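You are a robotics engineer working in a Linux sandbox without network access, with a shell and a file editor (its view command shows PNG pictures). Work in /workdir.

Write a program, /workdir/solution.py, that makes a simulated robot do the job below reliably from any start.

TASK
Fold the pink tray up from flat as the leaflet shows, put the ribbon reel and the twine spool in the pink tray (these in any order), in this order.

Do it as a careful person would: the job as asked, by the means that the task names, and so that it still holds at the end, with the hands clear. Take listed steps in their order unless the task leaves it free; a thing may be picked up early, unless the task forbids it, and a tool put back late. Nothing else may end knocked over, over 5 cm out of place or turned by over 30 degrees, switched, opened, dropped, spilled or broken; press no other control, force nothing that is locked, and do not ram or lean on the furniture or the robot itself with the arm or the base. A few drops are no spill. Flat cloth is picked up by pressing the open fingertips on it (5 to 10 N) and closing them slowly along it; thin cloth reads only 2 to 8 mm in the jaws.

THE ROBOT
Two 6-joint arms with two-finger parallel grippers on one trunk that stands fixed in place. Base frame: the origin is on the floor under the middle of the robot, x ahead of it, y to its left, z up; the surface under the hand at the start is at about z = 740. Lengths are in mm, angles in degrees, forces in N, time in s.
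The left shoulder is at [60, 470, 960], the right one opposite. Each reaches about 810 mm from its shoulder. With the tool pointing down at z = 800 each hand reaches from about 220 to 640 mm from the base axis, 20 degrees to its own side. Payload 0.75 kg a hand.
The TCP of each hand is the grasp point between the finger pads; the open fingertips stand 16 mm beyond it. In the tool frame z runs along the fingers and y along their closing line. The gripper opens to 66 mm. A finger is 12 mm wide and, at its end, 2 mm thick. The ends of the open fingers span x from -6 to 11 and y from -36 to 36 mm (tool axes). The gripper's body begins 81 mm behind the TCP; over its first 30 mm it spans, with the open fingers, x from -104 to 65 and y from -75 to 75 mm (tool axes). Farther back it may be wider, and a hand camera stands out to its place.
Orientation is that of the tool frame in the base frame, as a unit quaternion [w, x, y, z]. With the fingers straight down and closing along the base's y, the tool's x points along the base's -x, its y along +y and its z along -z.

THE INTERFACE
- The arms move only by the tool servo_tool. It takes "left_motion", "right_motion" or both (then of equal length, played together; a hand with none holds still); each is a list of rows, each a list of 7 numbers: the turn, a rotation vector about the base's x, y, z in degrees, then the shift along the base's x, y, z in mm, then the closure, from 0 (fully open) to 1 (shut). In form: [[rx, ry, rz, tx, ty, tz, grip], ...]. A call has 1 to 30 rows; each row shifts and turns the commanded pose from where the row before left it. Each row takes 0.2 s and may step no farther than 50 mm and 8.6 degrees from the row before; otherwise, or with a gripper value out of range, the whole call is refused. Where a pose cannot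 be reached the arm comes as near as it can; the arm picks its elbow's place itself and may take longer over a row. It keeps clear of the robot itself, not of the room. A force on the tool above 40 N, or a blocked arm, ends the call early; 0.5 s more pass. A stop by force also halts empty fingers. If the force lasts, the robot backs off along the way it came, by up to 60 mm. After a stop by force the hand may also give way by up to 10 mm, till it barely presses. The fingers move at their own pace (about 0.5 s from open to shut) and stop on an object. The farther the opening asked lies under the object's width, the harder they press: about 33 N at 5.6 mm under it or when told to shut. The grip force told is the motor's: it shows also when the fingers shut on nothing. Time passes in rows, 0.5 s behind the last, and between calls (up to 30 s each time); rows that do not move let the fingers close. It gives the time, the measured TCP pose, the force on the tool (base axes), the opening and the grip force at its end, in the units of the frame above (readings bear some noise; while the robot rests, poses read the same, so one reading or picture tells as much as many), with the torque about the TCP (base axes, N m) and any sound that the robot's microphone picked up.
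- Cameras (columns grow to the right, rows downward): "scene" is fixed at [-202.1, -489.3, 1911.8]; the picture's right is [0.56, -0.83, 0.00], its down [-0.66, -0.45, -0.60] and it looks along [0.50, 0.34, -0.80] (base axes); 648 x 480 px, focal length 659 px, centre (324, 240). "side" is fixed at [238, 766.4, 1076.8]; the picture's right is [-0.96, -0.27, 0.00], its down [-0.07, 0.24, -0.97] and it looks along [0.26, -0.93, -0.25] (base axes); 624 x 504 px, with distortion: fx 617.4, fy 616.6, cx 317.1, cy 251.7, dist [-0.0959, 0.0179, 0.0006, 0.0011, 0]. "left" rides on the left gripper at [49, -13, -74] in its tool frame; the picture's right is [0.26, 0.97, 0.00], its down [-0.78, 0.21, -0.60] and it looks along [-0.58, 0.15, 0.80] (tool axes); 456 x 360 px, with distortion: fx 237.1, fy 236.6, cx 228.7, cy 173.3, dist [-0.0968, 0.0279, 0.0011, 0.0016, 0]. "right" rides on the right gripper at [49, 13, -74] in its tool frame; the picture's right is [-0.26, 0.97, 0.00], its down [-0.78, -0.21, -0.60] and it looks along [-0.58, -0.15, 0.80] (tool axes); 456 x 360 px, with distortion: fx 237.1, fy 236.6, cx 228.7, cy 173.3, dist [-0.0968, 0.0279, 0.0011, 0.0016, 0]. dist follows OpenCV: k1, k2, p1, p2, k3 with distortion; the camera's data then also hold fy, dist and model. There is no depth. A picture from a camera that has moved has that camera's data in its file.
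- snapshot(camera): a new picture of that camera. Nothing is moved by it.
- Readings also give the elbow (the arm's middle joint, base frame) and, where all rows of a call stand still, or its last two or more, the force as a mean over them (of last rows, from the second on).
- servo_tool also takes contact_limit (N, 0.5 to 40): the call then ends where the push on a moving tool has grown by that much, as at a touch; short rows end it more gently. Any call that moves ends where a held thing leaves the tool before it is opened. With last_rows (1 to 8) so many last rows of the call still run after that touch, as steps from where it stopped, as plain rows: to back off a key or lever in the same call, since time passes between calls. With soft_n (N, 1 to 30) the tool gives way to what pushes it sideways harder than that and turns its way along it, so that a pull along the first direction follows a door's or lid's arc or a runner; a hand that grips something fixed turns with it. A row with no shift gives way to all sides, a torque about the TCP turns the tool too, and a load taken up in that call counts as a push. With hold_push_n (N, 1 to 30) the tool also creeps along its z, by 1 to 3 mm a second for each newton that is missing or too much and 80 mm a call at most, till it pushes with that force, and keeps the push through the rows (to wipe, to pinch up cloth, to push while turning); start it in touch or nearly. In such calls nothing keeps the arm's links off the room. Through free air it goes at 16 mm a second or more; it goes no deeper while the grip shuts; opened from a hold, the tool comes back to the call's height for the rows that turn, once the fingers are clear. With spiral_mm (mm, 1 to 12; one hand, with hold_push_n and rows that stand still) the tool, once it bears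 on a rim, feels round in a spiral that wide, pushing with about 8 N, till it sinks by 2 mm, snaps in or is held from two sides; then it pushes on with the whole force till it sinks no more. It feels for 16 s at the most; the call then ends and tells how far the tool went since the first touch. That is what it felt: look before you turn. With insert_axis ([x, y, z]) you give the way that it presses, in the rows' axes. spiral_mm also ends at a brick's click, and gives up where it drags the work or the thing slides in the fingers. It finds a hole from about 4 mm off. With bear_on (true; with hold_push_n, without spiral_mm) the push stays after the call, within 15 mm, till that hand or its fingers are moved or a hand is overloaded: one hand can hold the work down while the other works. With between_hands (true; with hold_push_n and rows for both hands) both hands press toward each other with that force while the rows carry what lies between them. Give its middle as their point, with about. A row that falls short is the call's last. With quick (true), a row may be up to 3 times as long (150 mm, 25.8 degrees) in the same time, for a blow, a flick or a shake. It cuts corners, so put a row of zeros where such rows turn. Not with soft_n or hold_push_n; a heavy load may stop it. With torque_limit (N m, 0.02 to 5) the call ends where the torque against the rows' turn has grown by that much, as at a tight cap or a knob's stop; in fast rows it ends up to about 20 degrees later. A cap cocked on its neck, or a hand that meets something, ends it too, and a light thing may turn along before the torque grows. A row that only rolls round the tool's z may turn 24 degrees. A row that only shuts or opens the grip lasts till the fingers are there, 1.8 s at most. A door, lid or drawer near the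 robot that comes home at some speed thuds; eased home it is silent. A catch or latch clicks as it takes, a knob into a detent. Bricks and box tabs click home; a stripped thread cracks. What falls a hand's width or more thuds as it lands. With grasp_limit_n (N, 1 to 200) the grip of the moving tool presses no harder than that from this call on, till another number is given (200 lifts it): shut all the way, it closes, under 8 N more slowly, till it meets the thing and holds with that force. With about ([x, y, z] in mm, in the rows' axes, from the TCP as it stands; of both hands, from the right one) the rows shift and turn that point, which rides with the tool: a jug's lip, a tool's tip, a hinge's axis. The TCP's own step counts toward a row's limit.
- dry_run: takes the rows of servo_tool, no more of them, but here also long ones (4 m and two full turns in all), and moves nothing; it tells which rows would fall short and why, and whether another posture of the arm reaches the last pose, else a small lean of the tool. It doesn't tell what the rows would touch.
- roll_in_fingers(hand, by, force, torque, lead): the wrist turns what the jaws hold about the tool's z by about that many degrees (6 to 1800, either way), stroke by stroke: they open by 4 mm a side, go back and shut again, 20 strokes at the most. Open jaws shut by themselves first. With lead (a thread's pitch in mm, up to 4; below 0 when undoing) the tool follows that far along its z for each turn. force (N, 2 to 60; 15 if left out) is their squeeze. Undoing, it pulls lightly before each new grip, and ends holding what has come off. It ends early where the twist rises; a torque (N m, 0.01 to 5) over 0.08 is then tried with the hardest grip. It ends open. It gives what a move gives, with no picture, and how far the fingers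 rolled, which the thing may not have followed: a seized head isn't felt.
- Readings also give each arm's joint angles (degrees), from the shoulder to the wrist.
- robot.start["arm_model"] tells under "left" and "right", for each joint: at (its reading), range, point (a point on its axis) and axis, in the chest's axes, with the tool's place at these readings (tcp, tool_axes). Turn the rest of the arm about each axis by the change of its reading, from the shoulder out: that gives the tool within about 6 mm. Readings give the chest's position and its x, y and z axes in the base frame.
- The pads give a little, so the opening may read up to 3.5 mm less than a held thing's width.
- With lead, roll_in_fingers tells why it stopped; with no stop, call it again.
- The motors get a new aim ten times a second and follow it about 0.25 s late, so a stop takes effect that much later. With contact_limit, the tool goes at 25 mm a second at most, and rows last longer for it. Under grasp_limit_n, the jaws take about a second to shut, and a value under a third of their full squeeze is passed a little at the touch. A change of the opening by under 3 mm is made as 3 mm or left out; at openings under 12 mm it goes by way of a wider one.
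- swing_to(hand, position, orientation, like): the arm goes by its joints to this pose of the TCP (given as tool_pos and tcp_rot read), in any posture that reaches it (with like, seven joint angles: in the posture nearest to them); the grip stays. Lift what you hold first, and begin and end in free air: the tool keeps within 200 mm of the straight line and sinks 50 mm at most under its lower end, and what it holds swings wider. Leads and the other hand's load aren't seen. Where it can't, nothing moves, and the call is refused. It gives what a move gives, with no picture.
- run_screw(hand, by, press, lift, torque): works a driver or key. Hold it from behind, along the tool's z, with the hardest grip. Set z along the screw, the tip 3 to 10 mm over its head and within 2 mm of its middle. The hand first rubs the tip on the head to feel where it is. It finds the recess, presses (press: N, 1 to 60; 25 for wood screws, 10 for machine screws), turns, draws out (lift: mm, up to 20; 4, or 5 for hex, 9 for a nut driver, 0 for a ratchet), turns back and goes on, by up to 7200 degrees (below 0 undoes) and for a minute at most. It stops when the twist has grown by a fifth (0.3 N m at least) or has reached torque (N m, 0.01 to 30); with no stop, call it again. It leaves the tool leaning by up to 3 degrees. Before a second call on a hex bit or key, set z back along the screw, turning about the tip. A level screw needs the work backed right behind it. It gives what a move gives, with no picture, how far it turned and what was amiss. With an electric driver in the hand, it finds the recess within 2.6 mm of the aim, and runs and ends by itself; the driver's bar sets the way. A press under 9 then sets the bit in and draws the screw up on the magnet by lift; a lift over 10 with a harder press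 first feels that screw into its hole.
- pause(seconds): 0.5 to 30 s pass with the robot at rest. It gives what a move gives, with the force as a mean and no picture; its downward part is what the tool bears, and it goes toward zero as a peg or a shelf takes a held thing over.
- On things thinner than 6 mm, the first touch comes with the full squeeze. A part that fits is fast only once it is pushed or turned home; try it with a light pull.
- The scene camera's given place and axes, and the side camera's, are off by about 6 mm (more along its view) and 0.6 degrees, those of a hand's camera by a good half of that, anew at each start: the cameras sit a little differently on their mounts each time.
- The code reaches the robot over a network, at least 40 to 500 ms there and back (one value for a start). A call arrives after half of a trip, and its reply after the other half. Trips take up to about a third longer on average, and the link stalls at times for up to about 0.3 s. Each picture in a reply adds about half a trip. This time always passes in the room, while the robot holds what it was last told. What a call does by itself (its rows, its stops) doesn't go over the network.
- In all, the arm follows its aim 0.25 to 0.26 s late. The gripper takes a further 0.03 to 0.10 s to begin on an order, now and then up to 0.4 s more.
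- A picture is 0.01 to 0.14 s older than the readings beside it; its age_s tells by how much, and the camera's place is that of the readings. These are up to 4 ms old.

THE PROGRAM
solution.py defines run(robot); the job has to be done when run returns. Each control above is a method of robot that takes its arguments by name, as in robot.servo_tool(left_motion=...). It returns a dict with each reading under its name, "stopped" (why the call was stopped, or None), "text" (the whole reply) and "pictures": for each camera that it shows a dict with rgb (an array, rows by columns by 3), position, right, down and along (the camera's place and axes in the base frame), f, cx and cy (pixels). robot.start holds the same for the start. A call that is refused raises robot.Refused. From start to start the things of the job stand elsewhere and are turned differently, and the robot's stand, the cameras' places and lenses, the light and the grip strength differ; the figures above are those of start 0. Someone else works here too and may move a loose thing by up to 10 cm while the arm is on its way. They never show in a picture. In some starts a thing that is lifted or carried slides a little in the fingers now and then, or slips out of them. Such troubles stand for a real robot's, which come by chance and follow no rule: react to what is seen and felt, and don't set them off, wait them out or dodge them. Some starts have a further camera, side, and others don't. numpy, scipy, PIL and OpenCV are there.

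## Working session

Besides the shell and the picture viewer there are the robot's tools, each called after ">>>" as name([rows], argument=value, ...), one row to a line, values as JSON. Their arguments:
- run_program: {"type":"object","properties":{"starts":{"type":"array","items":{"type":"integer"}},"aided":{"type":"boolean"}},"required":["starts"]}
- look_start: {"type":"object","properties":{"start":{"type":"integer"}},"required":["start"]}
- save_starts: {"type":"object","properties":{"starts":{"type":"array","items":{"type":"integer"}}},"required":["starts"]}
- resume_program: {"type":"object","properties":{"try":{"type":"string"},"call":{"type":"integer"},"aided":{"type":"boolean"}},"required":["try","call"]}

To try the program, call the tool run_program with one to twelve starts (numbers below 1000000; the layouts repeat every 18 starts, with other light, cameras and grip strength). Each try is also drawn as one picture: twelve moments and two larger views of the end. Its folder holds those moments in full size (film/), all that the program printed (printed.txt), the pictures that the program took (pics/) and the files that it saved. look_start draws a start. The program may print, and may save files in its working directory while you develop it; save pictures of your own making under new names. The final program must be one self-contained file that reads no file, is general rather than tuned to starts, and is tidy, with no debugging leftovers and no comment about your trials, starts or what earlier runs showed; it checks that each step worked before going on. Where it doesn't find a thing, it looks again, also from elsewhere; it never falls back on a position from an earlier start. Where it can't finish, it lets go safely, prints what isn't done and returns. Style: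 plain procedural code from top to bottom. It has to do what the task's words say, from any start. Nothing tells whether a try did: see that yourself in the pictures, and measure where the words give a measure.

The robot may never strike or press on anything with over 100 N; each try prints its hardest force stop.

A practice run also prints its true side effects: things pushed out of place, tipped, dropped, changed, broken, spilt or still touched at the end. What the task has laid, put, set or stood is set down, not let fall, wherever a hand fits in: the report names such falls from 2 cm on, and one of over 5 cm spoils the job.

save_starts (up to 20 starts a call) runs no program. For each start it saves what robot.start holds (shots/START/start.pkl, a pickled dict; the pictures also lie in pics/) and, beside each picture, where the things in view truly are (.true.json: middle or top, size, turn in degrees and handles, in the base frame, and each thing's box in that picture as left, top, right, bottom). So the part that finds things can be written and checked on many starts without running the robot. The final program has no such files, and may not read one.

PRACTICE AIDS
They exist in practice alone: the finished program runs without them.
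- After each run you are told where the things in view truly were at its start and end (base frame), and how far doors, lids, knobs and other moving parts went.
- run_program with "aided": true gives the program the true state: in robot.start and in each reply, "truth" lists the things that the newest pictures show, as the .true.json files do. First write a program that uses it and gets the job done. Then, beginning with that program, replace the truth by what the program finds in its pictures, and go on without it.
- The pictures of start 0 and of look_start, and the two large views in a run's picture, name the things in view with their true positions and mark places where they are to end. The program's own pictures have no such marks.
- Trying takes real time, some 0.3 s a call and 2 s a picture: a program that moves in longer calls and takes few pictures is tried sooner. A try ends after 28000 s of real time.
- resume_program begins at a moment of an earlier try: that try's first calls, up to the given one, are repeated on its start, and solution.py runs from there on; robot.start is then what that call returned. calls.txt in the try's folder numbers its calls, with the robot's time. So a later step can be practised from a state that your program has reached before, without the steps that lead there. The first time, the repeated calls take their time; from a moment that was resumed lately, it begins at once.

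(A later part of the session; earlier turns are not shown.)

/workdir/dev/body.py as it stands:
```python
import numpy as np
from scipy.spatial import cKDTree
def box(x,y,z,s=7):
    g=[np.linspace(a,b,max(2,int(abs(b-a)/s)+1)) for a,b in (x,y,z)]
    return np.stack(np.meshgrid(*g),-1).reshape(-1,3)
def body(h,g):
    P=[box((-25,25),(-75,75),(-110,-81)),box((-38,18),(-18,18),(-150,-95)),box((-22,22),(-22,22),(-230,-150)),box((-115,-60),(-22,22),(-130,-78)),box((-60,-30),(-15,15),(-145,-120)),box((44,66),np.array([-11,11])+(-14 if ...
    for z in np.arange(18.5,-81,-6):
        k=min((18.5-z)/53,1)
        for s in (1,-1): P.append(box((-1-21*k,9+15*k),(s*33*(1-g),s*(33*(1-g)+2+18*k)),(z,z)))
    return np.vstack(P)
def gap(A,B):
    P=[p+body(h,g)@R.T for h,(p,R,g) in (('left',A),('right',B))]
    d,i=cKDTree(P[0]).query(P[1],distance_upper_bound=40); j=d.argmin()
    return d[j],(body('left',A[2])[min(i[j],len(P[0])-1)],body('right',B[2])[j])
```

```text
truly, parts that move: pink tray right back ear turns from 90 (shut) to 0 (open) degrees: 0 at the start, -60.1 to 149.7 on the way, 89.6 at the end; pink tray right inner wall turns from 90 (shut) to 0 (open) degrees: 0 at the start, 0 to 111.9 on the way, 89.2 at the end; pink tray right wall top turns from 90 (shut) to 0 (open) degrees: 0 at the start, -0.2 to 99.6 on the way, 90 at the end; pink tray right outer wall turns from 90 (shut) to 0 (open) degrees: 0 at the start, 0 to 90.5 on the way, 89.5 at the end; pink tray right front ear turns from 90 (shut) to 0 (open) degrees: 0 at the start, -45.3 to 152.2 on the way, 89.6 at the end; pink tray back wall turns from 90 (shut) to 0 (open) degrees: 0 at the start, 0 to 155.2 on the way, 90.6 at the end; pink tray front wall turns from 90 (shut) to 0 (open) degrees: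 0 at the start, 0 to 151 on the way, 90.5 at the end; pink tray left back ear turns from 90 (shut) to 0 (open) degrees: 0 at the start, -60.1 to 147.6 on the way, 89.6 at the end
Trying to put the ribbon reel in the tray: forced drop at 66,60
Trying to put the ribbon reel in the tray: the ribbon reel was not found
Trying to put the ribbon reel in the tray: the ribbon reel was not found
Trying to put the ribbon reel in the tray: the ribbon reel was not found
Not done: put the ribbon reel in the tray; put the twine spool in the tray; see the ribbon reel still in the tray

start 206: the program ran to its end; ended at 1049 s after 567 calls; force stops 0; side effects: none; picture: runs/067_start206/film.png
truly, at the start (base frame, mm): pink tray middle [429.0, -105.0, 741.0], turned -60.0 degrees; ribbon reel middle [548.0, 305.0, 750.0], turned -75.0 degrees; pink tray inside top [432.0, -103.0, 743.0], turned -60.0 degrees; twine spool middle [587.0, -405.0, 755.0], turned 121.0 degrees; pink tray left back ear middle [444.0, 58.0, 741.0], turned to 0.0 degrees (shut 90.0, open 0.0); pink tray left inner wall middle [329.0, 70.0, 741.0], turned to 0.0 degrees (shut 90.0, open 0.0); pink tray left wall top middle [344.0, 42.0, 741.0], turned to 0.0 degrees (shut 90.0, open 0.0); pink tray left outer wall middle [360.0, 14.0, 741.0], turned to 0.0 degrees (shut 90.0, open 0.0); pink tray left front ear middle [280.0, -35.0, 741.0], turned to 0.0 degrees (shut 90.0, open 0.0); pink tray back wall middle [512.0, -58.0, 741.0], turned to 0.0 degrees (shut 90.0, open 0.0); pink tray front wall middle [346.0, -153.0, 741.0], turned to 0.0 degrees (shut 90.0, open 0.0); pink tray right back ear middle [577.0, -175.0, 741.0], turned to 0.0 degrees (shut 90.0, open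 0.0); card tray leaflet middle [739.0, -100.0, 873.0], turned -100.0 degrees; foam sticker o middle [640.0, -705.0, 754.0], turned -90.0 degrees; pink tray right outer wall middle [497.0, -225.0, 741.0], turned to 0.0 degrees (shut 90.0, open 0.0); red foam heart middle [637.0, -639.0, 754.0], turned -90.0 degrees
truly, at the end (base frame, mm): pink tray middle [348.0, -29.0, 741.0], turned -91.0 degrees; ribbon reel middle [548.0, 305.0, 750.0], turned -75.0 degrees; pink tray inside top [352.0, -29.0, 743.0], turned -91.0 degrees; twine spool middle [587.0, -405.0, 755.0], turned 121.0 degrees; pink tray right wall top middle [346.0, -134.0, 800.0], turned to 86.5 degrees (shut 90.0, open 0.0); pink tray right back ear middle [382.0, -135.0, 769.0], turned to 89.6 degrees (shut 90.0, open 0.0); pink tray right outer wall middle [346.0, -138.0, 771.0], turned to 89.5 degrees (shut 90.0, open 0.0); pink tray right inner wall middle [346.0, -131.0, 771.0], turned to 92.8 degrees (shut 90.0, open 0.0); pink tray right front ear middle [309.0, -134.0, 769.0], turned to 89.6 degrees (shut 90.0, open 0.0); pink tray left wall top middle [349.0, 76.0, 799.0], turned to 90.7 degrees (shut 90.0, open 0.0); pink tray left outer wall middle [349.0, 79.0, 771.0], turned to 89.5 degrees (shut 90.0, open 0.0); pink tray left back ear middle [386.0, 75.0, 769.0], turned to 89.6 degrees (shut 90.0, open 0.0); pink tray left inner wall middle [349.0, 72.0, 771.0], turned to 88.6 degrees (shut 90.0, open 0.0); pink tray left front ear middle [312.0, 76.0, 769.0], turned to 89.6 degrees (shut 90.0, open 0.0); pink tray back wall middle [414.0, -30.0, 771.0], turned to 90.5 degrees (shut 90.0, open 0.0); pink tray front wall middle [281.0, -28.0, 771.0], turned to 89.6 degrees (shut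 90.0, open 0.0)
truly, parts that move: pink tray left back ear turns from 90 (shut) to 0 (open) degrees: 0 at the start, -48.7 to 152.5 on the way, 89.6 at the end; pink tray left inner wall turns from 90 (shut) to 0 (open) degrees: 0 at the start, 0 to 111.3 on the way, 88.6 at the end; pink tray left wall top turns from 90 (shut) to 0 (open) degrees: 0 at the start, -0.3 to 99.7 on the way, 90.7 at the end; pink tray left outer wall turns from 90 (shut) to 0 (open) degrees: 0 at the start, 0 to 90.5 on the way, 89.5 at the end; pink tray left front ear turns from 90 (shut) to 0 (open) degrees: 0 at the start, -60.2 to 149.9 on the way, 89.6 at the end; pink tray back wall turns from 90 (shut) to 0 (open) degrees: 0 at the start, 0 to 151.9 on the way, 90.5 at the end; pink tray front wall turns from 90 (shut) to 0 (open) degrees: 0 at the start, 0 to 155.3 on the way, 89.6 at the end; pink tray right back ear turns from 90 (shut) to 0 (open) degrees: 0 at the start, -48.7 to 149.4 on the way, 89.6 at the end
Trying to fold the right end: the end sprang open
Trying to fold the right end: the tabs did not click
Trying to fold the right end: the end sprang open
Trying to fold the right end: the end sprang open
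Not done: fold the right end; put the ribbon reel in the tray; put the twine spool in the tray; see the ribbon reel still in the tray

start 201: the program ran to its end; ended at 1142 s after 530 calls; force stops 0; side effects: ct ribbon was dropped, not set down; ribbon reel was let fall 8 cm into its place; picture: runs/067_start201/film.png
truly, at the start (base frame, mm): pink tray middle [402.0, -27.0, 742.0], turned -69.0 degrees; ribbon reel middle [446.0, 265.0, 750.0], turned -77.0 degrees; pink tray inside top [406.0, -26.0, 743.0], turned -69.0 degrees; twine spool middle [444.0, -412.0, 755.0], turned 85.0 degrees; pink tray left wall top middle [341.0, 131.0, 741.0], turned to 0.0 degrees (shut 90.0, open 0.0); pink tray left outer wall middle [352.0, 101.0, 742.0], turned to -0.0 degrees (shut 90.0, open 0.0); pink tray left inner wall middle [329.0, 161.0, 741.0], turned to 0.0 degrees (shut 90.0, open 0.0); pink tray left front ear middle [265.0, 65.0, 741.0], turned to -0.0 degrees (shut 90.0, open 0.0); pink tray left back ear middle [441.0, 132.0, 742.0], turned to 0.0 degrees (shut 90.0, open 0.0); pink tray right front ear middle [362.0, -187.0, 742.0], turned to 0.0 degrees (shut 90.0, open 0.0); pink tray front wall middle [313.0, -62.0, 742.0], turned to -0.0 degrees (shut 90.0, open 0.0); pink tray back wall middle [491.0, 7.0, 742.0], turned to -0.0 degrees (shut 90.0, open 0.0); pink tray right outer wall middle [451.0, -156.0, 742.0], turned to -0.0 degrees (shut 90.0, open 0.0); pink tray right wall top middle [463.0, -186.0, 741.0], turned to 0.0 degrees (shut 90.0, open 0.0); pink tray right inner wall middle [474.0, -215.0, 741.0], turned to 0.0 degrees (shut 90.0, open 0.0); pink tray right back ear middle [538.0, -119.0, 741.0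], turned to -0.0 degrees (shut 90.0, open 0.0)
truly, at the end (base frame, mm): pink tray middle [357.0, -13.0, 741.0], turned -91.0 degrees; ribbon reel middle [366.0, 51.0, 753.0], turned -99.0 degrees; pink tray inside top [361.0, -13.0, 743.0], turned -91.0 degrees; twine spool middle [444.0, -412.0, 755.0], turned 85.0 degrees; pink tray right wall top middle [356.0, -118.0, 800.0], turned to 89.9 degrees (shut 90.0, open 0.0); pink tray right outer wall middle [356.0, -121.0, 771.0], turned to 89.5 degrees (shut 90.0, open 0.0); pink tray right back ear middle [392.0, -118.0, 769.0], turned to 89.6 degrees (shut 90.0, open 0.0); pink tray left wall top middle [358.0, 92.0, 800.0], turned to 90.1 degrees (shut 90.0, open 0.0); pink tray right inner wall middle [356.0, -114.0, 771.0], turned to 89.4 degrees (shut 90.0, open 0.0); pink tray right front ear middle [319.0, -118.0, 770.0], turned to 89.6 degrees (shut 90.0, open 0.0); pink tray left outer wall middle [358.0, 96.0, 771.0], turned to 89.5 degrees (shut 90.0, open 0.0); pink tray left back ear middle [395.0, 92.0, 769.0], turned to 89.6 degrees (shut 90.0, open 0.0); pink tray left inner wall middle [358.0, 88.0, 771.0], turned to 89.2 degrees (shut 90.0, open 0.0); pink tray left front ear middle [321.0, 93.0, 770.0], turned to 89.6 degrees (shut 90.0, open 0.0); foam sticker f middle [540.0, -573.0, 754.0], turned -90.0 degrees; card tray leaflet middle [660.0, -119.0, 873.0], turned -99.0 degrees
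truly, parts that move: pink tray left wall top turns from 90 (shut) to 0 (open) degrees: 0 at the start, -0.3 to 99.6 on the way, 90.1 at the end; pink tray left outer wall turns from 90 (shut) to 0 (open) degrees: -0 at the start, -0 to 90.5 on the way, 89.5 at the end; pink tray left inner wall turns from 90 (shut) to 0 (open) degrees: 0 at the start, 0 to 100.7 on the way, 89.2 at the end; pink tray left front ear turns from 90 (shut) to 0 (open) degrees: -0 at the start, -62.7 to 151.1 on the way, 89.6 at the end; pink tray left back ear turns from 90 (shut) to 0 (open) degrees: 0 at the start, -43.4 to 151.9 on the way, 89.6 at the end; pink tray right front ear turns from 90 (shut) to 0 (open) degrees: 0 at the start, -62.7 to 146.3 on the way, 89.6 at the end; pink tray front wall turns from 90 (shut) to 0 (open) degrees: -0 at the start, -0 to 156 on the way, 89.3 at the end; pink tray back wall turns from 90 (shut) to 0 (open) degrees: -0 at the start, -0 to 150.5 on the way, 90.2 at the end
Trying to put the ribbon reel in the tray: forced drop at 55,70
Trying to put the ribbon reel in the tray: the ribbon reel was not found
Trying to put the ribbon reel in the tray: the ribbon reel was not found
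Trying to put the ribbon reel in the tray: the ribbon reel was not found
Not done: put the ribbon reel in the tray; put the twine spool in the tray; see the ribbon reel still in the tray

start 200: the program ran to its end; ended at 1096 s after 614 calls; force stops 1, the hardest at 40 N; side effects: none; picture: runs/067_start200/film.png
truly, at the start (base frame, mm): pink tray middle [357.0, 17.0, 741.0], turned 66.0 degrees; ribbon reel middle [393.0, 383.0, 750.0], turned -88.0 degrees; pink tray inside top [354.0, 18.0, 743.0], turned 66.0 degrees; twine spool middle [383.0, -289.0, 755.0], turned 73.0 degrees; pink tray left outer wall middle [301.0, -109.0, 741.0], turned to 0.0 degrees (shut 90.0, open 0.0); pink tray left wall top middle [288.0, -139.0, 741.0], turned to 0.0 degrees (shut 90.0, open 0.0); pink tray left front ear middle [389.0, -145.0, 741.0], turned to 0.0 degrees (shut 90.0, open 0.0); pink tray left inner wall middle [275.0, -168.0, 741.0], turned to 0.0 degrees (shut 90.0, open 0.0); pink tray left back ear middle [216.0, -68.0, 741.0], turned to 0.0 degrees (shut 90.0, open 0.0); pink tray front wall middle [445.0, -22.0, 741.0], turned to 0.0 degrees (shut 90.0, open 0.0); pink tray back wall middle [270.0, 56.0, 741.0], turned to 0.0 degrees (shut 90.0, open 0.0); pink tray right back ear middle [326.0, 178.0, 741.0], turned to 0.0 degrees (shut 90.0, open 0.0); pink tray right outer wall middle [413.0, 142.0, 741.0], turned to 0.0 degrees (shut 90.0, open 0.0); pink tray right wall top middle [427.0, 172.0, 741.0], turned to 0.0 degrees (shut 90.0, open 0.0); pink tray right inner wall middle [440.0, 201.0, 741.0], turned to 0.0 degrees (shut 90.0, open 0.0); pink tray right front ear middle [498.0, 101.0, 741.0], turned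 to 0.0 degrees (shut 90.0, open 0.0)
truly, at the end (base frame, mm): pink tray middle [346.0, -24.0, 741.0], turned 89.0 degrees; ribbon reel middle [346.0, 15.0, 753.0], turned -87.0 degrees; pink tray inside top [342.0, -24.0, 743.0], turned 89.0 degrees; twine spool middle [345.0, -66.0, 758.0], turned -75.0 degrees; foam sticker f middle [490.0, -473.0, 754.0], turned -90.0 degrees; pink tray left wall top middle [345.0, -129.0, 800.0], turned to 90.3 degrees (shut 90.0, open 0.0); pink tray left outer wall middle [344.0, -132.0, 771.0], turned to 89.5 degrees (shut 90.0, open 0.0); pink tray left front ear middle [381.0, -129.0, 769.0], turned to 89.6 degrees (shut 90.0, open 0.0); pink tray left inner wall middle [345.0, -125.0, 771.0], turned to 89.0 degrees (shut 90.0, open 0.0); pink tray left back ear middle [308.0, -128.0, 769.0], turned to 89.6 degrees (shut 90.0, open 0.0); pink tray right wall top middle [347.0, 81.0, 800.0], turned to 90.1 degrees (shut 90.0, open 0.0); red foam heart middle [487.0, -539.0, 754.0], turned -90.0 degrees; foam sticker p middle [568.0, -473.0, 754.0], turned -90.0 degrees; pink tray right outer wall middle [347.0, 85.0, 771.0], turned to 89.5 degrees (shut 90.0, open 0.0); pink tray right front ear middle [384.0, 81.0, 769.0], turned to 89.6 degrees (shut 90.0, open 0.0); pink tray right inner wall middle [347.0, 78.0, 771.0], turned to 89.2 degrees (shut 90.0, open 0.0)
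truly, parts that move: pink tray left outer wall turns from 90 (shut) to 0 (open) degrees: 0 at the start, 0 to 90.5 on the way, 89.5 at the end; pink tray left wall top turns from 90 (shut) to 0 (open) degrees: 0 at the start, 0 to 99.6 on the way, 90.3 at the end; pink tray left front ear turns from 90 (shut) to 0 (open) degrees: 0 at the start, -46.5 to 149.9 on the way, 89.6 at the end; pink tray left inner wall turns from 90 (shut) to 0 (open) degrees: 0 at the start, 0 to 111.9 on the way, 89 at the end; pink tray left back ear turns from 90 (shut) to 0 (open) degrees: 0 at the start, -55.5 to 148.6 on the way, 89.6 at the end; pink tray front wall turns from 90 (shut) to 0 (open) degrees: 0 at the start, 0 to 151.3 on the way, 90.5 at the end; pink tray back wall turns from 90 (shut) to 0 (open) degrees: 0 at the start, 0 to 153.8 on the way, 90.5 at the end; pink tray right back ear turns from 90 (shut) to 0 (open) degrees: 0 at the start, -55.5 to 150.2 on the way, 89.6 at the end
Trying to fold the right end: the end sprang open
Trying to fold the right end: stopped in row 1 (left hand): the force on the tool passed its limit at 40 N (the readings are from after the stop); the
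Trying to put the ribbon reel in the tray: forced drop at 0,200
Trying to put the twine spool in the tray: forced drop at 0,112
The tray is folded, and the ribbon reel and the twine spool stand in it.

start 4: the program ran to its end; ended at 1071 s after 520 calls; force stops 0; side effects: none; picture: runs/067_start4/film.png
truly, at the start (base frame, mm): pink tray middle [318.0, -91.0, 741.0], turned -68.0 degrees; ribbon reel middle [405.0, 260.0, 750.0], turned -64.0 degrees; pink tray inside top [322.0, -90.0, 743.0], turned -68.0 degrees; twine spool middle [386.0, -366.0, 755.0], turned 95.0 degrees; pink tray left back ear middle [355.0, 69.0, 741.0], turned to 0.0 degrees (shut 90.0, open 0.0); pink tray left outer wall middle [267.0, 36.0, 741.0], turned to 0.0 degrees (shut 90.0, open 0.0); pink tray left wall top middle [255.0, 66.0, 741.0], turned to 0.0 degrees (shut 90.0, open 0.0); pink tray back wall middle [407.0, -56.0, 741.0], turned to 0.0 degrees (shut 90.0, open 0.0); pink tray left inner wall middle [243.0, 96.0, 741.0], turned to 0.0 degrees (shut 90.0, open 0.0); pink tray left front ear middle [180.0, -2.0, 741.0], turned to 0.0 degrees (shut 90.0, open 0.0); pink tray right wall top middle [381.0, -249.0, 741.0], turned to 0.0 degrees (shut 90.0, open 0.0); pink tray right inner wall middle [393.0, -279.0, 741.0], turned to 0.0 degrees (shut 90.0, open 0.0); pink tray right outer wall middle [369.0, -219.0, 741.0], turned to 0.0 degrees (shut 90.0, open 0.0); pink tray front wall middle [229.0, -127.0, 741.0], turned to 0.0 degrees (shut 90.0, open 0.0); pink tray right front ear middle [281.0, -252.0, 741.0], turned to 0.0 degrees (shut 90.0, open 0.0); pink tray right back ear middle [456.0, -181.0, 741.0], turned to 0.0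 degrees (shut 90.0, open 0.0)
truly, at the end (base frame, mm): pink tray middle [350.0, -16.0, 741.0], turned -90.0 degrees; ribbon reel middle [352.0, 22.0, 753.0], turned -64.0 degrees; pink tray inside top [354.0, -16.0, 743.0], turned -90.0 degrees; twine spool middle [351.0, -52.0, 763.0], turned -175.0 degrees; pink tray right wall top middle [349.0, -121.0, 800.0], turned to 89.1 degrees (shut 90.0, open 0.0); pink tray right outer wall middle [349.0, -124.0, 771.0], turned to 89.5 degrees (shut 90.0, open 0.0); pink tray left wall top middle [351.0, 90.0, 800.0], turned to 90.2 degrees (shut 90.0, open 0.0); pink tray right back ear middle [385.0, -121.0, 769.0], turned to 89.6 degrees (shut 90.0, open 0.0); pink tray right inner wall middle [349.0, -117.0, 771.0], turned to 90.1 degrees (shut 90.0, open 0.0); pink tray right front ear middle [312.0, -120.0, 770.0], turned to 89.6 degrees (shut 90.0, open 0.0); pink tray left outer wall middle [351.0, 93.0, 771.0], turned to 89.5 degrees (shut 90.0, open 0.0); pink tray left back ear middle [387.0, 89.0, 769.0], turned to 89.6 degrees (shut 90.0, open 0.0); pink tray left inner wall middle [351.0, 86.0, 771.0], turned to 89.1 degrees (shut 90.0, open 0.0); pink tray left front ear middle [314.0, 90.0, 770.0], turned to 89.6 degrees (shut 90.0, open 0.0); foam sticker f middle [490.0, -573.0, 754.0], turned -90.0 degrees; foam sticker p middle [568.0, -573.0, 754.0], turned -90.0 degrees
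truly, parts that move: pink tray left back ear turns from 90 (shut) to 0 (open) degrees: 0 at the start, -52.8 to 152.1 on the way, 89.6 at the end; pink tray left outer wall turns from 90 (shut) to 0 (open) degrees: 0 at the start, 0 to 90.5 on the way, 89.5 at the end; pink tray left wall top turns from 90 (shut) to 0 (open) degrees: 0 at the start, -0.3 to 100 on the way, 90.2 at the end; pink tray back wall turns from 90 (shut) to 0 (open) degrees: 0 at the start, 0 to 153.1 on the way, 90.7 at the end; pink tray left inner wall turns from 90 (shut) to 0 (open) degrees: 0 at the start, 0 to 98.9 on the way, 89.1 at the end; pink tray left front ear turns from 90 (shut) to 0 (open) degrees: 0 at the start, -54.1 to 149.1 on the way, 89.6 at the end; pink tray right wall top turns from 90 (shut) to 0 (open) degrees: 0 at the start, -0.2 to 99.8 on the way, 89.1 at the end; pink tray right inner wall turns from 90 (shut) to 0 (open) degrees: 0 at the start, 0 to 111.2 on the way, 90.1 at the end
Trying to put the ribbon reel in the tray: forced drop at 0,200
Trying to put the twine spool in the tray: forced drop at 0,112
The tray is folded, and the ribbon reel and the twine spool stand in it.

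start 14: the program ran to its end; ended at 1147 s after 636 calls; force stops 0; side effects: ct ribbon was dropped, not set down; ribbon reel was let fall 8 cm into its place; picture: runs/067_start14/film.png
truly, at the start (base frame, mm): pink tray middle [319.0, -85.0, 741.0], turned -74.0 degrees; ribbon reel middle [376.0, 326.0, 750.0], turned -106.0 degrees; pink tray inside top [323.0, -83.0, 743.0], turned -74.0 degrees; twine spool middle [388.0, -372.0, 755.0], turned 83.0 degrees; pink tray right outer wall middle [357.0, -217.0, 741.0], turned to 0.0 degrees (shut 90.0, open 0.0); pink tray right wall top middle [366.0, -248.0, 741.0], turned to 0.0 degrees (shut 90.0, open 0.0); pink tray left outer wall middle [281.0, 48.0, 741.0], turned to 0.0 degrees (shut 90.0, open 0.0); pink tray right inner wall middle [375.0, -278.0, 741.0], turned to 0.0 degrees (shut 90.0, open 0.0); pink tray left wall top middle [272.0, 79.0, 741.0], turned to 0.0 degrees (shut 90.0, open 0.0); pink tray left inner wall middle [263.0, 109.0, 741.0], turned to 0.0 degrees (shut 90.0, open 0.0); pink tray right front ear middle [266.0, -240.0, 741.0], turned to 0.0 degrees (shut 90.0, open 0.0); pink tray right back ear middle [447.0, -188.0, 741.0], turned to 0.0 degrees (shut 90.0, open 0.0); pink tray left back ear middle [372.0, 71.0, 741.0], turned to 0.0 degrees (shut 90.0, open 0.0); pink tray left front ear middle [191.0, 19.0, 741.0], turned to 0.0 degrees (shut 90.0, open 0.0); pink tray back wall middle [411.0, -58.0, 741.0], turned to 0.0 degrees (shut 90.0, open 0.0); pink tray front wall middle [227.0, -111.0, 741.0], turned to 0.0 degrees (shut 90.0, open 0.0)
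truly, at the end (base frame, mm): 
truly, parts that move: pink tray right outer wall turns from 90 (shut) to 0 (open) degrees: 0 at the start, 0 to 90.5 on the way, 89.5 at the end; pink tray right wall top turns from 90 (shut) to 0 (open) degrees: 0 at the start, 0 to 99.8 on the way, 89.6 at the end; pink tray left outer wall turns from 90 (shut) to 0 (open) degrees: 0 at the start, 0 to 90.5 on the way, 89.5 at the end; pink tray right inner wall turns from 90 (shut) to 0 (open) degrees: 0 at the start, 0 to 111.6 on the way, 89.7 at the end; pink tray left wall top turns from 90 (shut) to 0 (open) degrees: 0 at the start, -0.2 to 99.8 on the way, 89.7 at the end; pink tray left inner wall turns from 90 (shut) to 0 (open) degrees: 0 at the start, 0 to 111.8 on the way, 89.6 at the end; pink tray right front ear turns from 90 (shut) to 0 (open) degrees: 0 at the start, -50.5 to 148.4 on the way, 89.6 at the end; pink tray right back ear turns from 90 (shut) to 0 (open) degrees: 0 at the start, -45.5 to 150.1 on the way, 89.6 at the end
Trying to fold the right end: the end sprang open
Trying to fold the right end: the tabs did not click
Trying to put the ribbon reel in the tray: forced drop at 0,112
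Trying to put the ribbon reel in the tray: the ribbon reel was not found
Trying to put the ribbon reel in the tray: the ribbon reel was not found
Trying to put the ribbon reel in the tray: the ribbon reel was not found
Not done: put the ribbon reel in the tray; put the twine spool in the tray; see the ribbon reel still in the tray

start 17: the program ran to its end; ended at 1139 s after 523 calls; force stops 0; side effects: ct ribbon was dropped, not set down; ribbon reel was let fall 8 cm into its place; picture: runs/067_start17/film.png
truly, at the start (base frame, mm): pink tray middle [384.0, -17.0, 741.0], turned -71.0 degrees; ribbon reel middle [462.0, 222.0, 750.0], turned -104.0 degrees; pink tray inside top [387.0, -16.0, 743.0], turned -71.0 degrees; twine spool middle [535.0, -433.0, 755.0], turned 68.0 degrees; pink tray right inner wall middle [451.0, -207.0, 741.0], turned to 0.0 degrees (shut 90.0, open 0.0); pink tray right wall top middle [440.0, -177.0, 741.0], turned to 0.0 degrees (shut 90.0, open 0.0); pink tray left outer wall middle [338.0, 113.0, 741.0], turned to 0.0 degrees (shut 90.0, open 0.0); pink tray right outer wall middle [430.0, -147.0, 741.0], turned to 0.0 degrees (shut 90.0, open 0.0); pink tray left wall top middle [327.0, 143.0, 741.0], turned to 0.0 degrees (shut 90.0, open 0.0); pink tray left front ear middle [250.0, 78.0, 741.0], turned to 0.0 degrees (shut 90.0, open 0.0); pink tray right front ear middle [340.0, -175.0, 741.0], turned to 0.0 degrees (shut 90.0, open 0.0); pink tray left inner wall middle [316.0, 173.0, 741.0], turned to 0.0 degrees (shut 90.0, open 0.0); pink tray left back ear middle [428.0, 141.0, 741.0], turned to 0.0 degrees (shut 90.0, open 0.0); pink tray right back ear middle [517.0, -113.0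, 741.0], turned to 0.0 degrees (shut 90.0, open 0.0); pink tray front wall middle [293.0, -49.0, 741.0], turned to 0.0 degrees (shut 90.0, open 0.0); pink tray back wall middle [474.0, 15.0, 741.0], turned to 0.0 degrees (shut 90.0, open 0.0)
truly, at the end (base frame, mm): pink tray middle [349.0, -4.0, 741.0], turned -89.0 degrees; ribbon reel middle [348.0, 50.0, 753.0], turned 105.0 degrees; pink tray inside top [353.0, -4.0, 743.0], turned -89.0 degrees; twine spool middle [535.0, -433.0, 755.0], turned 68.0 degrees; pink tray right wall top middle [350.0, -109.0, 800.0], turned to 89.6 degrees (shut 90.0, open 0.0); pink tray left wall top middle [348.0, 101.0, 800.0], turned to 89.7 degrees (shut 90.0, open 0.0); pink tray right outer wall middle [351.0, -112.0, 771.0], turned to 89.5 degrees (shut 90.0, open 0.0); pink tray right back ear middle [387.0, -109.0, 769.0], turned to 89.6 degrees (shut 90.0, open 0.0); pink tray right inner wall middle [350.0, -105.0, 771.0], turned to 89.7 degrees (shut 90.0, open 0.0); pink tray left outer wall middle [348.0, 105.0, 771.0], turned to 89.5 degrees (shut 90.0, open 0.0); pink tray right front ear middle [313.0, -109.0, 770.0], turned to 89.6 degrees (shut 90.0, open 0.0); pink tray left back ear middle [385.0, 102.0, 769.0], turned to 89.6 degrees (shut 90.0, open 0.0); pink tray left inner wall middle [348.0, 98.0, 771.0], turned to 89.6 degrees (shut 90.0, open 0.0); pink tray left front ear middle [311.0, 101.0, 770.0], turned to 89.6 degrees (shut 90.0, open 0.0); foam sticker f middle [590.0, -573.0, 754.0], turned -90.0 degrees; pink tray back wall middle [416.0, -3.0, 771.0], turned to 90.6 degrees (shut 90.0, open 0.0)
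truly, parts that move: pink tray right inner wall turns from 90 (shut) to 0 (open) degrees: 0 at the start, 0 to 110.8 on the way, 89.7 at the end; pink tray right wall top turns from 90 (shut) to 0 (open) degrees: 0 at the start, 0 to 99.8 on the way, 89.6 at the end; pink tray left outer wall turns from 90 (shut) to 0 (open) degrees: 0 at the start, 0 to 90.5 on the way, 89.5 at the end; pink tray right outer wall turns from 90 (shut) to 0 (open) degrees: 0 at the start, 0 to 90.5 on the way, 89.5 at the end; pink tray left wall top turns from 90 (shut) to 0 (open) degrees: 0 at the start, -0.3 to 99.9 on the way, 89.7 at the end; pink tray left front ear turns from 90 (shut) to 0 (open) degrees: 0 at the start, -54.8 to 150.9 on the way, 89.6 at the end; pink tray right front ear turns from 90 (shut) to 0 (open) degrees: 0 at the start, -54.8 to 148.3 on the way, 89.6 at the end; pink tray left inner wall turns from 90 (shut) to 0 (open) degrees: 0 at the start, 0 to 110.5 on the way, 89.6 at the end
Trying to put the ribbon reel in the tray: forced drop at 0,100
Trying to put the ribbon reel in the tray: the ribbon reel was not found
Trying to put the ribbon reel in the tray: the ribbon reel was not found
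Trying to put the ribbon reel in the tray: the ribbon reel was not found
Not done: put the ribbon reel in the tray; put the twine spool in the tray; see the ribbon reel still in the tray

start 1: the program ran to its end; ended at 933 s after 516 calls; force stops 0; side effects: ct ribbon was dropped, not set down; ribbon reel was let fall 8 cm into its place; picture: runs/067_start1/film.png
truly, at the start (base frame, mm): pink tray middle [480.0, -112.0, 741.0], turned -97.0 degrees; ribbon reel middle [473.0, 233.0, 750.0], turned -115.0 degrees; pink tray inside top [484.0, -112.0, 743.0], turned -97.0 degrees; twine spool middle [505.0, -408.0, 755.0], turned 74.0 degrees; pink tray left front ear middle [403.0, 33.0, 741.0], turned to 0.0 degrees (shut 90.0, open 0.0); pink tray left wall top middle [501.0, 57.0, 741.0], turned to 0.0 degrees (shut 90.0, open 0.0); pink tray left inner wall middle [505.0, 88.0, 741.0], turned to 0.0 degrees (shut 90.0, open 0.0); pink tray left outer wall middle [497.0, 25.0, 741.0], turned to 0.0 degrees (shut 90.0, open 0.0); pink tray front wall middle [385.0, -100.0, 741.0], turned to 0.0 degrees (shut 90.0, open 0.0); pink tray right front ear middle [370.0, -234.0, 741.0], turned to 0.0 degrees (shut 90.0, open 0.0); pink tray right inner wall middle [456.0, -312.0, 741.0], turned to 0.0 degrees (shut 90.0, open 0.0); pink tray right wall top middle [459.0, -280.0, 741.0], turned to 0.0 degrees (shut 90.0, open 0.0); pink tray right outer wall middle [463.0, -248.0, 741.0], turned to 0.0 degrees (shut 90.0, open 0.0); pink tray right back ear middle [557.0, -257.0, 741.0], turned to 0.0 degrees (shut 90.0, open 0.0); pink tray left back ear middle [591.0, 10.0, 741.0], turned to 0.0 degrees (shut 90.0, open 0.0);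 pink tray back wall middle [575.0, -124.0, 741.0], turned to 0.0 degrees (shut 90.0, open 0.0)
truly, at the end (base frame, mm): 
truly, parts that move: pink tray left front ear turns from 90 (shut) to 0 (open) degrees: 0 at the start, -44.1 to 152.3 on the way, 89.6 at the end; pink tray left wall top turns from 90 (shut) to 0 (open) degrees: 0 at the start, -0.2 to 98.6 on the way, 89.8 at the end; pink tray left inner wall turns from 90 (shut) to 0 (open) degrees: 0 at the start, 0 to 111.6 on the way, 89.5 at the end; pink tray left outer wall turns from 90 (shut) to 0 (open) degrees: 0 at the start, 0 to 90.5 on the way, 89.5 at the end; pink tray front wall turns from 90 (shut) to 0 (open) degrees: 0 at the start, 0 to 150.7 on the way, 89.4 at the end; pink tray right front ear turns from 90 (shut) to 0 (open) degrees: 0 at the start, -44.1 to 147.7 on the way, 89.6 at the end; pink tray right inner wall turns from 90 (shut) to 0 (open) degrees: 0 at the start, 0 to 103.7 on the way, 89.1 at the end; pink tray right wall top turns from 90 (shut) to 0 (open) degrees: 0 at the start, -0.2 to 99.7 on the way, 90.2 at the end
Trying to put the ribbon reel in the tray: forced drop at 55,70
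Trying to put the ribbon reel in the tray: the ribbon reel was not found
Trying to put the ribbon reel in the tray: the ribbon reel was not found
Trying to put the ribbon reel in the tray: the ribbon reel was not found
Not done: put the ribbon reel in the tray; put the twine spool in the tray; see the ribbon reel still in the tray
```

```bash
cd /workdir; ls; ls dev dev/p; wc -l dev/p/*.py; cat solution.py; cat dev/mk.sh; cat dev/harness.py
```

```text
dev
pics
runs
shots
solution.py
start0
tmp
dev:
__pycache__
body.py
cache
chk.py
colour.py
drive.py
e2.py
ed.py
ex.py
fold.py
harness.py
kin.py
m.py
main.py
mk.sh
offline.py
p
p054
p062
record.py
rep.py
rep2.py
replay.py
sheet.py
sol066.py
steps.py
vis0.py
vis1.py

dev/p:
a_base.py
b_vision.py
c_calib.py
d_fold.py
e_things.py
f_run.py
  293 dev/p/a_base.py
  231 dev/p/b_vision.py
  109 dev/p/c_calib.py
  386 dev/p/d_fold.py
  151 dev/p/e_things.py
   73 dev/p/f_run.py
 1243 total
import sys; sys.path.insert(0,'/workdir/dev')
from harness import *
def run(robot):
    dropping(robot); drive(robot)
#!/bin/bash
cat /workdir/dev/p/[a-z]_*.py > /workdir/dev/main.py
"""Dev wrapper: logs replies and program state so that any call can be resumed or studied."""
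import sys, pickle, glob, re, copy, time, numpy as np
sys.path.insert(0,'/workdir/dev')
import main as M
np.set_printoptions(precision=1,suppress=True,linewidth=220)
import builtins
LOW=np.array([-175, -104, 2, -175, -105, -175]); HIGH=np.array([175, 70, 178, 175, 126, 175]); QUIET=[False]
def print(*a,**k):
    if QUIET[0]:
        with open('log.txt','a') as f: builtins.print(*a,**k,file=f)
    else: builtins.print(*a,**k)
def loud(*a):
    builtins.print(*[str(x)[:150] for x in a])
    if QUIET[0]: print(*a)
T={}; D={'n':0,'t0':time.time()}
class Wrap:
    def __init__(s,rb): s.rb=rb; s.start=rb.start; s.Refused=rb.Refused; note(rb.start)
    def __getattr__(s,name):
        def call(**kw):
            keep('pre') if name=='snapshot' else None
            r=getattr(s.rb,name)(**kw); note(r)
            if name=='snapshot':
                D['n']+=1; c=kw['camera']
                pickle.dump(dict(pic=r['pictures'][c],cam=c,reply={k:v for k,v in M.world.reply.items() if k not in('truth','pictures')},truth=dict(T),arms=M.world.arms,tray=M.world.tray),open(f"v{D['n']:03d}.pkl",'wb'))
            else:
                with open('replies.pkl','ab') as f: pickle.dump((name,{k:v for k,v in r.items() if k not in('truth','pictures')},dict(T),M.world.arms,M.world.tray),f)
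                if r.get('heard'): print('  heard',r['heard'])
                if r.get('stopped'): print('  STOP',r['stopped'][:110])
            return r
        return call
def note(r):
    for t in r.get('truth',[]): T[t['name'].replace('pink tray ','')]=t
def keep(tag):
    w=M.world
    with open('states.pkl','ab') as f: pickle.dump((tag,w.reply['clock'],{k:v for k,v in vars(w).items() if k not in('robot','reply')},dict(T)),f)
def mark(tag): keep(tag); print(f"MARK {tag} t{M.world.reply['clock']:.1f} real{time.time()-D['t0']:.0f}")
def resume(rb,run):
    M.begin(rb); f=open(glob.glob(f'/workdir/runs/{run}*/states.pkl')[0],'rb')
    while True:
        try: e=pickle.load(f)
        except EOFError: break
        if e[1]<=rb.start['clock']+.05: best=e
    print('resumed',best[0],best[1],rb.start['clock']); vars(M.world).update(best[2]); T.update(best[3]); note(rb.start)
def true_tray(T=T):
    if 'pink tray' not in T: return {}
    t=T['pink tray']; flip=t['yaw']<0; o={'x':t['centre'][0],'y':t['centre'][1],'yaw':t['yaw']+(90 if flip else -90)}
    sd={'right':'left','left':'right'} if not flip else {'right':'right','left':'left'}; fb={'front':1,'back':-1} if not flip else {'front':-1,'back':1}
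    for n,t in T.items():
        if 'now' not in t: continue
        k=n.split()
        if k[1]=='wall' and k[0] in fb: o['wall',fb[k[0]]]=t['now']
        elif k[-1]=='ear': o['ear',fb[k[1]],sd[k[0]]]=t['now']
        else: o[{'outer':'outer','wall':'top','inner':'inner'}[k[1]],sd[k[0]]]=t['now']
    return o
def short(n): return n if isinstance(n,str) else ''.join({1:'f',-1:'n'}.get(p) or (p[0].upper() if p in M.HANDS else p[0]) for p in n)
def show(tray,names=None): return ' '.join(f'{short(n)}={tray[n]:.0f}' for n in (names or tray) if n in tray and (names or abs(tray[n])>=.6))
def st(tag='',hand=None):
    w=M.world; s=f"{tag} t{w.reply['clock']:.0f} "+show(true_tray())
    if hand:
        a=w.arms[hand]; p,R=M.forward(hand,M.read_joints(hand)+a.errors[:6])[:2]; o,A=M.own_axes(hand); k=M.tip_offset(hand)
        s+=f" |{hand[0]} {(A.T@(p+R@k-o)).round()} e{(A.T@(p+R@k-a.place-a.rotation@k)).round()} F{(A.T@w.reply[hand+'_contact_force']).round()} g{w.reply[hand+'_finger_gap']:.0f}"
    print(re.sub(r'\.([ \]])',r'\1',re.sub(r'\[ +','[',re.sub(r' +',' ',s))))

import body
def instrument():
    """print looks against the truth, and warn when the hands come close"""
    look=M.look; measure=M.measure; last={}
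    def measure2(v,t,r):
        o=measure(v,t,r); last.setdefault("qs",[]).append("%.2f"%o[1]); return o
    def look2(hand,post,*ch):
        look(hand,post,*ch); ranges=[n for c in ch for n in c[0]]; t=true_tray(); w=M.world.tray
        print(" look v%d t%.0f q%s"%(D["n"],M.world.reply["clock"],"+".join(last.pop("qs"))),' '.join(f"{short(n)}={w[n]:.0f}/{t.get(n,np.nan):.0f}" for n in ('x','y','yaw',*ranges)),'|',show({k:v for k,v in t.items() if k not in('x','y','yaw',*ranges)}))
    M.look=look2; M.measure=measure2
    row=M.row; mb=M.move_both; close={}
    def row2(hand,state,rot):
        o=row(hand,state,rot); close.setdefault(hand,[]).append((M.world.arms[hand].place,rot,1-state[3]/66))
        q=M.world.arms[hand].joints
        if (q<LOW+3).any() or (q>HIGH-3).any() or q[4]<12: last['q']=(hand,q)
        return o
    def mb2(ways,step=30,**kw):
        close.clear(); last.pop('q',None)
        try: return mb(ways,step,**kw)
        finally:
            t=time.process_time()
            if 'q' in last: print('  JOINT',*last['q'])
            if close and not D.get('fast'):
                n=min(len(v) for v in close.values()); worst=(99,)
                for i in sorted({n-1,n//2}):
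                    P=[close[h][i] if h in close else (M.world.arms[h].place,M.world.arms[h].rotation,1-M.world.arms[h].gap/66) for h in M.HANDS]
                    if np.linalg.norm(P[0][0]-P[1][0])<260: worst=min(worst,body.gap(*P),key=lambda e:e[0])
                if worst[0]<10: print('  CLOSE',round(worst[0]),*worst[1])
    M.row=row2; M.move_both=mb2
def traced(name,hand_arg=0):
    f=getattr(M,name)
    def g(*a,**k):
        try: return f(*a,**k)
        finally: st(' '+name,a[hand_arg] if a and a[hand_arg] in M.HANDS else None); keep(name)
    setattr(M,name,g)
def standard():
    """the usual tracing for a whole run"""
    instrument()
    for n in ('latch_end','press_end'): traced(n)
    attempt=M.attempt; spot=M.spot_thing; wd=M.withdraw; take=M.take_thing; down=M.set_down
    def attempt2(title,*a):
        r=attempt(title,*a); mark(title.replace(' ','_')); return r
    def spot2(v,th,floor=0):
        p=spot(v,th,floor); t=T.get(th.name)
        print(f" spot v{D['n']} t{M.world.reply['clock']:.0f} {th.name[:5]}",None if p is None else p.round(),t and (t['centre'],t.get('tilt'))); return p
    def wd2():
        import traceback; st(' trouble'); wd(); st(' withdrawn'); keep('withdrawn')
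    def take2(h,th,p):
        try: return take(h,th,p)
        finally: st(' took',h)
    M.attempt=attempt2; M.spot_thing=spot2; M.withdraw=wd2; M.take_thing=take2
def tail():
    st('END'); print('.\n'*1)
def drive(robot):
    """a whole run, or the rest of one that is resumed"""
    QUIET[0]=True; M.print=loud; standard(); rb=Wrap(robot); clock=robot.start['clock']
    if clock>1:
        best=None
        for d in [x for x in sorted(glob.glob('/workdir/runs/*_start*/states.pkl')) if x[14:17]>='051'][-40:]:
            f=open(d,'rb'); done=[]
            while True:
                try: e=pickle.load(f)
                except Exception: break
                if e[0]=='done': done=list(e[3]['done'])
                elif e[1]<=clock+.05 and '_the_' in e[0]: done.append(e[0])
                if abs(e[1]-clock)<.06 and np.linalg.norm(e[2]['arms']['left'].place-robot.start['left_tool_pos'])<60: best=(d,e,list(done))
        d,e,done=best; print('resumed',d[14:-11],e[0],len(done))
        begin=M.begin; attempt=M.attempt
        def begin2(r):
            begin(r); vars(M.world).update(e[2]); T.update(e[3]); note(r.start)
            with open('states.pkl','ab') as f: pickle.dump(('done',-1,None,{'done':done}),f)
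        M.begin=begin2; M.attempt=lambda title,*a: title.replace(' ','_') in done or attempt(title,*a)
    M.run(rb); tail()

def restore(robot):
    """state at a resumed call; gives the wrapped robot"""
    standard(); rb=Wrap(robot); clock=robot.start['clock']; best=None
    for d in [x for x in sorted(glob.glob('/workdir/runs/*_start*/states.pkl')) if x[14:17]>='051']:
        f=open(d,'rb')
        while True:
            try: e=pickle.load(f)
            except Exception: break
            if abs(e[1]-clock)<.45 and e[2] and np.linalg.norm(e[2]['arms']['left'].sent[0]-robot.start['left_tool_pos'])<25 and (best is None or abs(e[1]-clock)<=abs(best[1][1]-clock)): best=(d,e)
    d,e=best; print('resumed',d[14:-11],e[0]); M.begin(rb); vars(M.world).update(e[2]); T.update(e[3]); note(robot.start)
    return rb
def follow(hand,keys=('o','t','i')):
    """print a line after every call"""
    call=M.call
    def call2(c,**k):
        try: call(c,**k)
        finally:
            w=M.world; a=w.arms[hand]; p,R=M.forward(hand,M.read_joints(hand)+a.errors[:6])[:2]; o,A=M.own_axes(hand); kk=M.tip_offset(hand); k2=kk.copy(); k2[1]=a.finger*(w.reply[hand+'_finger_gap']/2+1)
            t={short(n):v for n,v in true_tray().items()}; H=hand[0].upper()
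            s=f"{w.reply['clock']:.0f} "+' '.join(f"{q}{t.get(q+H,0):.0f}" for q in keys)+f" y{t['y']:.0f} {(A.T@(p+R@k2-o)).round()} e{(A.T@(p+R@kk-a.place-a.rotation@kk)).round()} g{w.reply[hand+'_finger_gap']:.0f}"
            print(re.sub(r'\.([ \]])',r'\1',re.sub(r'\[ +','[',re.sub(r' +',' ',s))).replace('-0 ','0 ').replace('-0]','0]'))
    M.call=call2

def from_view(robot,run,n):
    """state at the snapshot n of a run; gives the wrapped robot"""
    standard(); rb=Wrap(robot); d=pickle.load(open(f'/workdir/runs/{run}/v{n:03d}.pkl','rb'))
    M.begin(rb); M.world.arms=d['arms']; M.world.tray=d['tray']; T.update(d['truth']); note(robot.start)
    return rb

def dropping(robot):
    """let each thing fall once on its way, at a place that differs from start to start"""
    down=M.set_down; done=set(); k=int(abs(robot.start['left_tool_pos'][0]*10))
    spots=[(0,145),(10,122),(0,112),(0,100),(100,60),(76,70),(66,60),(55,70),(70,112),(0,200)]
    def down2(hand,thing,at,directions):
        if thing.name in done: return down(hand,thing,at,directions)
        done.add(thing.name); v,u=spots[(k+3*len(done))%len(spots)]
        rise=max(M.TABLE+105-M.world.arms[hand].place[2],0)
        M.move(hand,[{'by':(0,0,rise),'push':M.NO_PUSH},{'at':(v,u,90),'aim':directions}],20)
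        M.set_gap(hand,66); M.set_gap(hand,0); M.call(M.world.robot.snapshot,camera='scene') if 0 else None
        raise M.Trouble(f'forced drop at {v},{u}')
    M.set_down=down2
```

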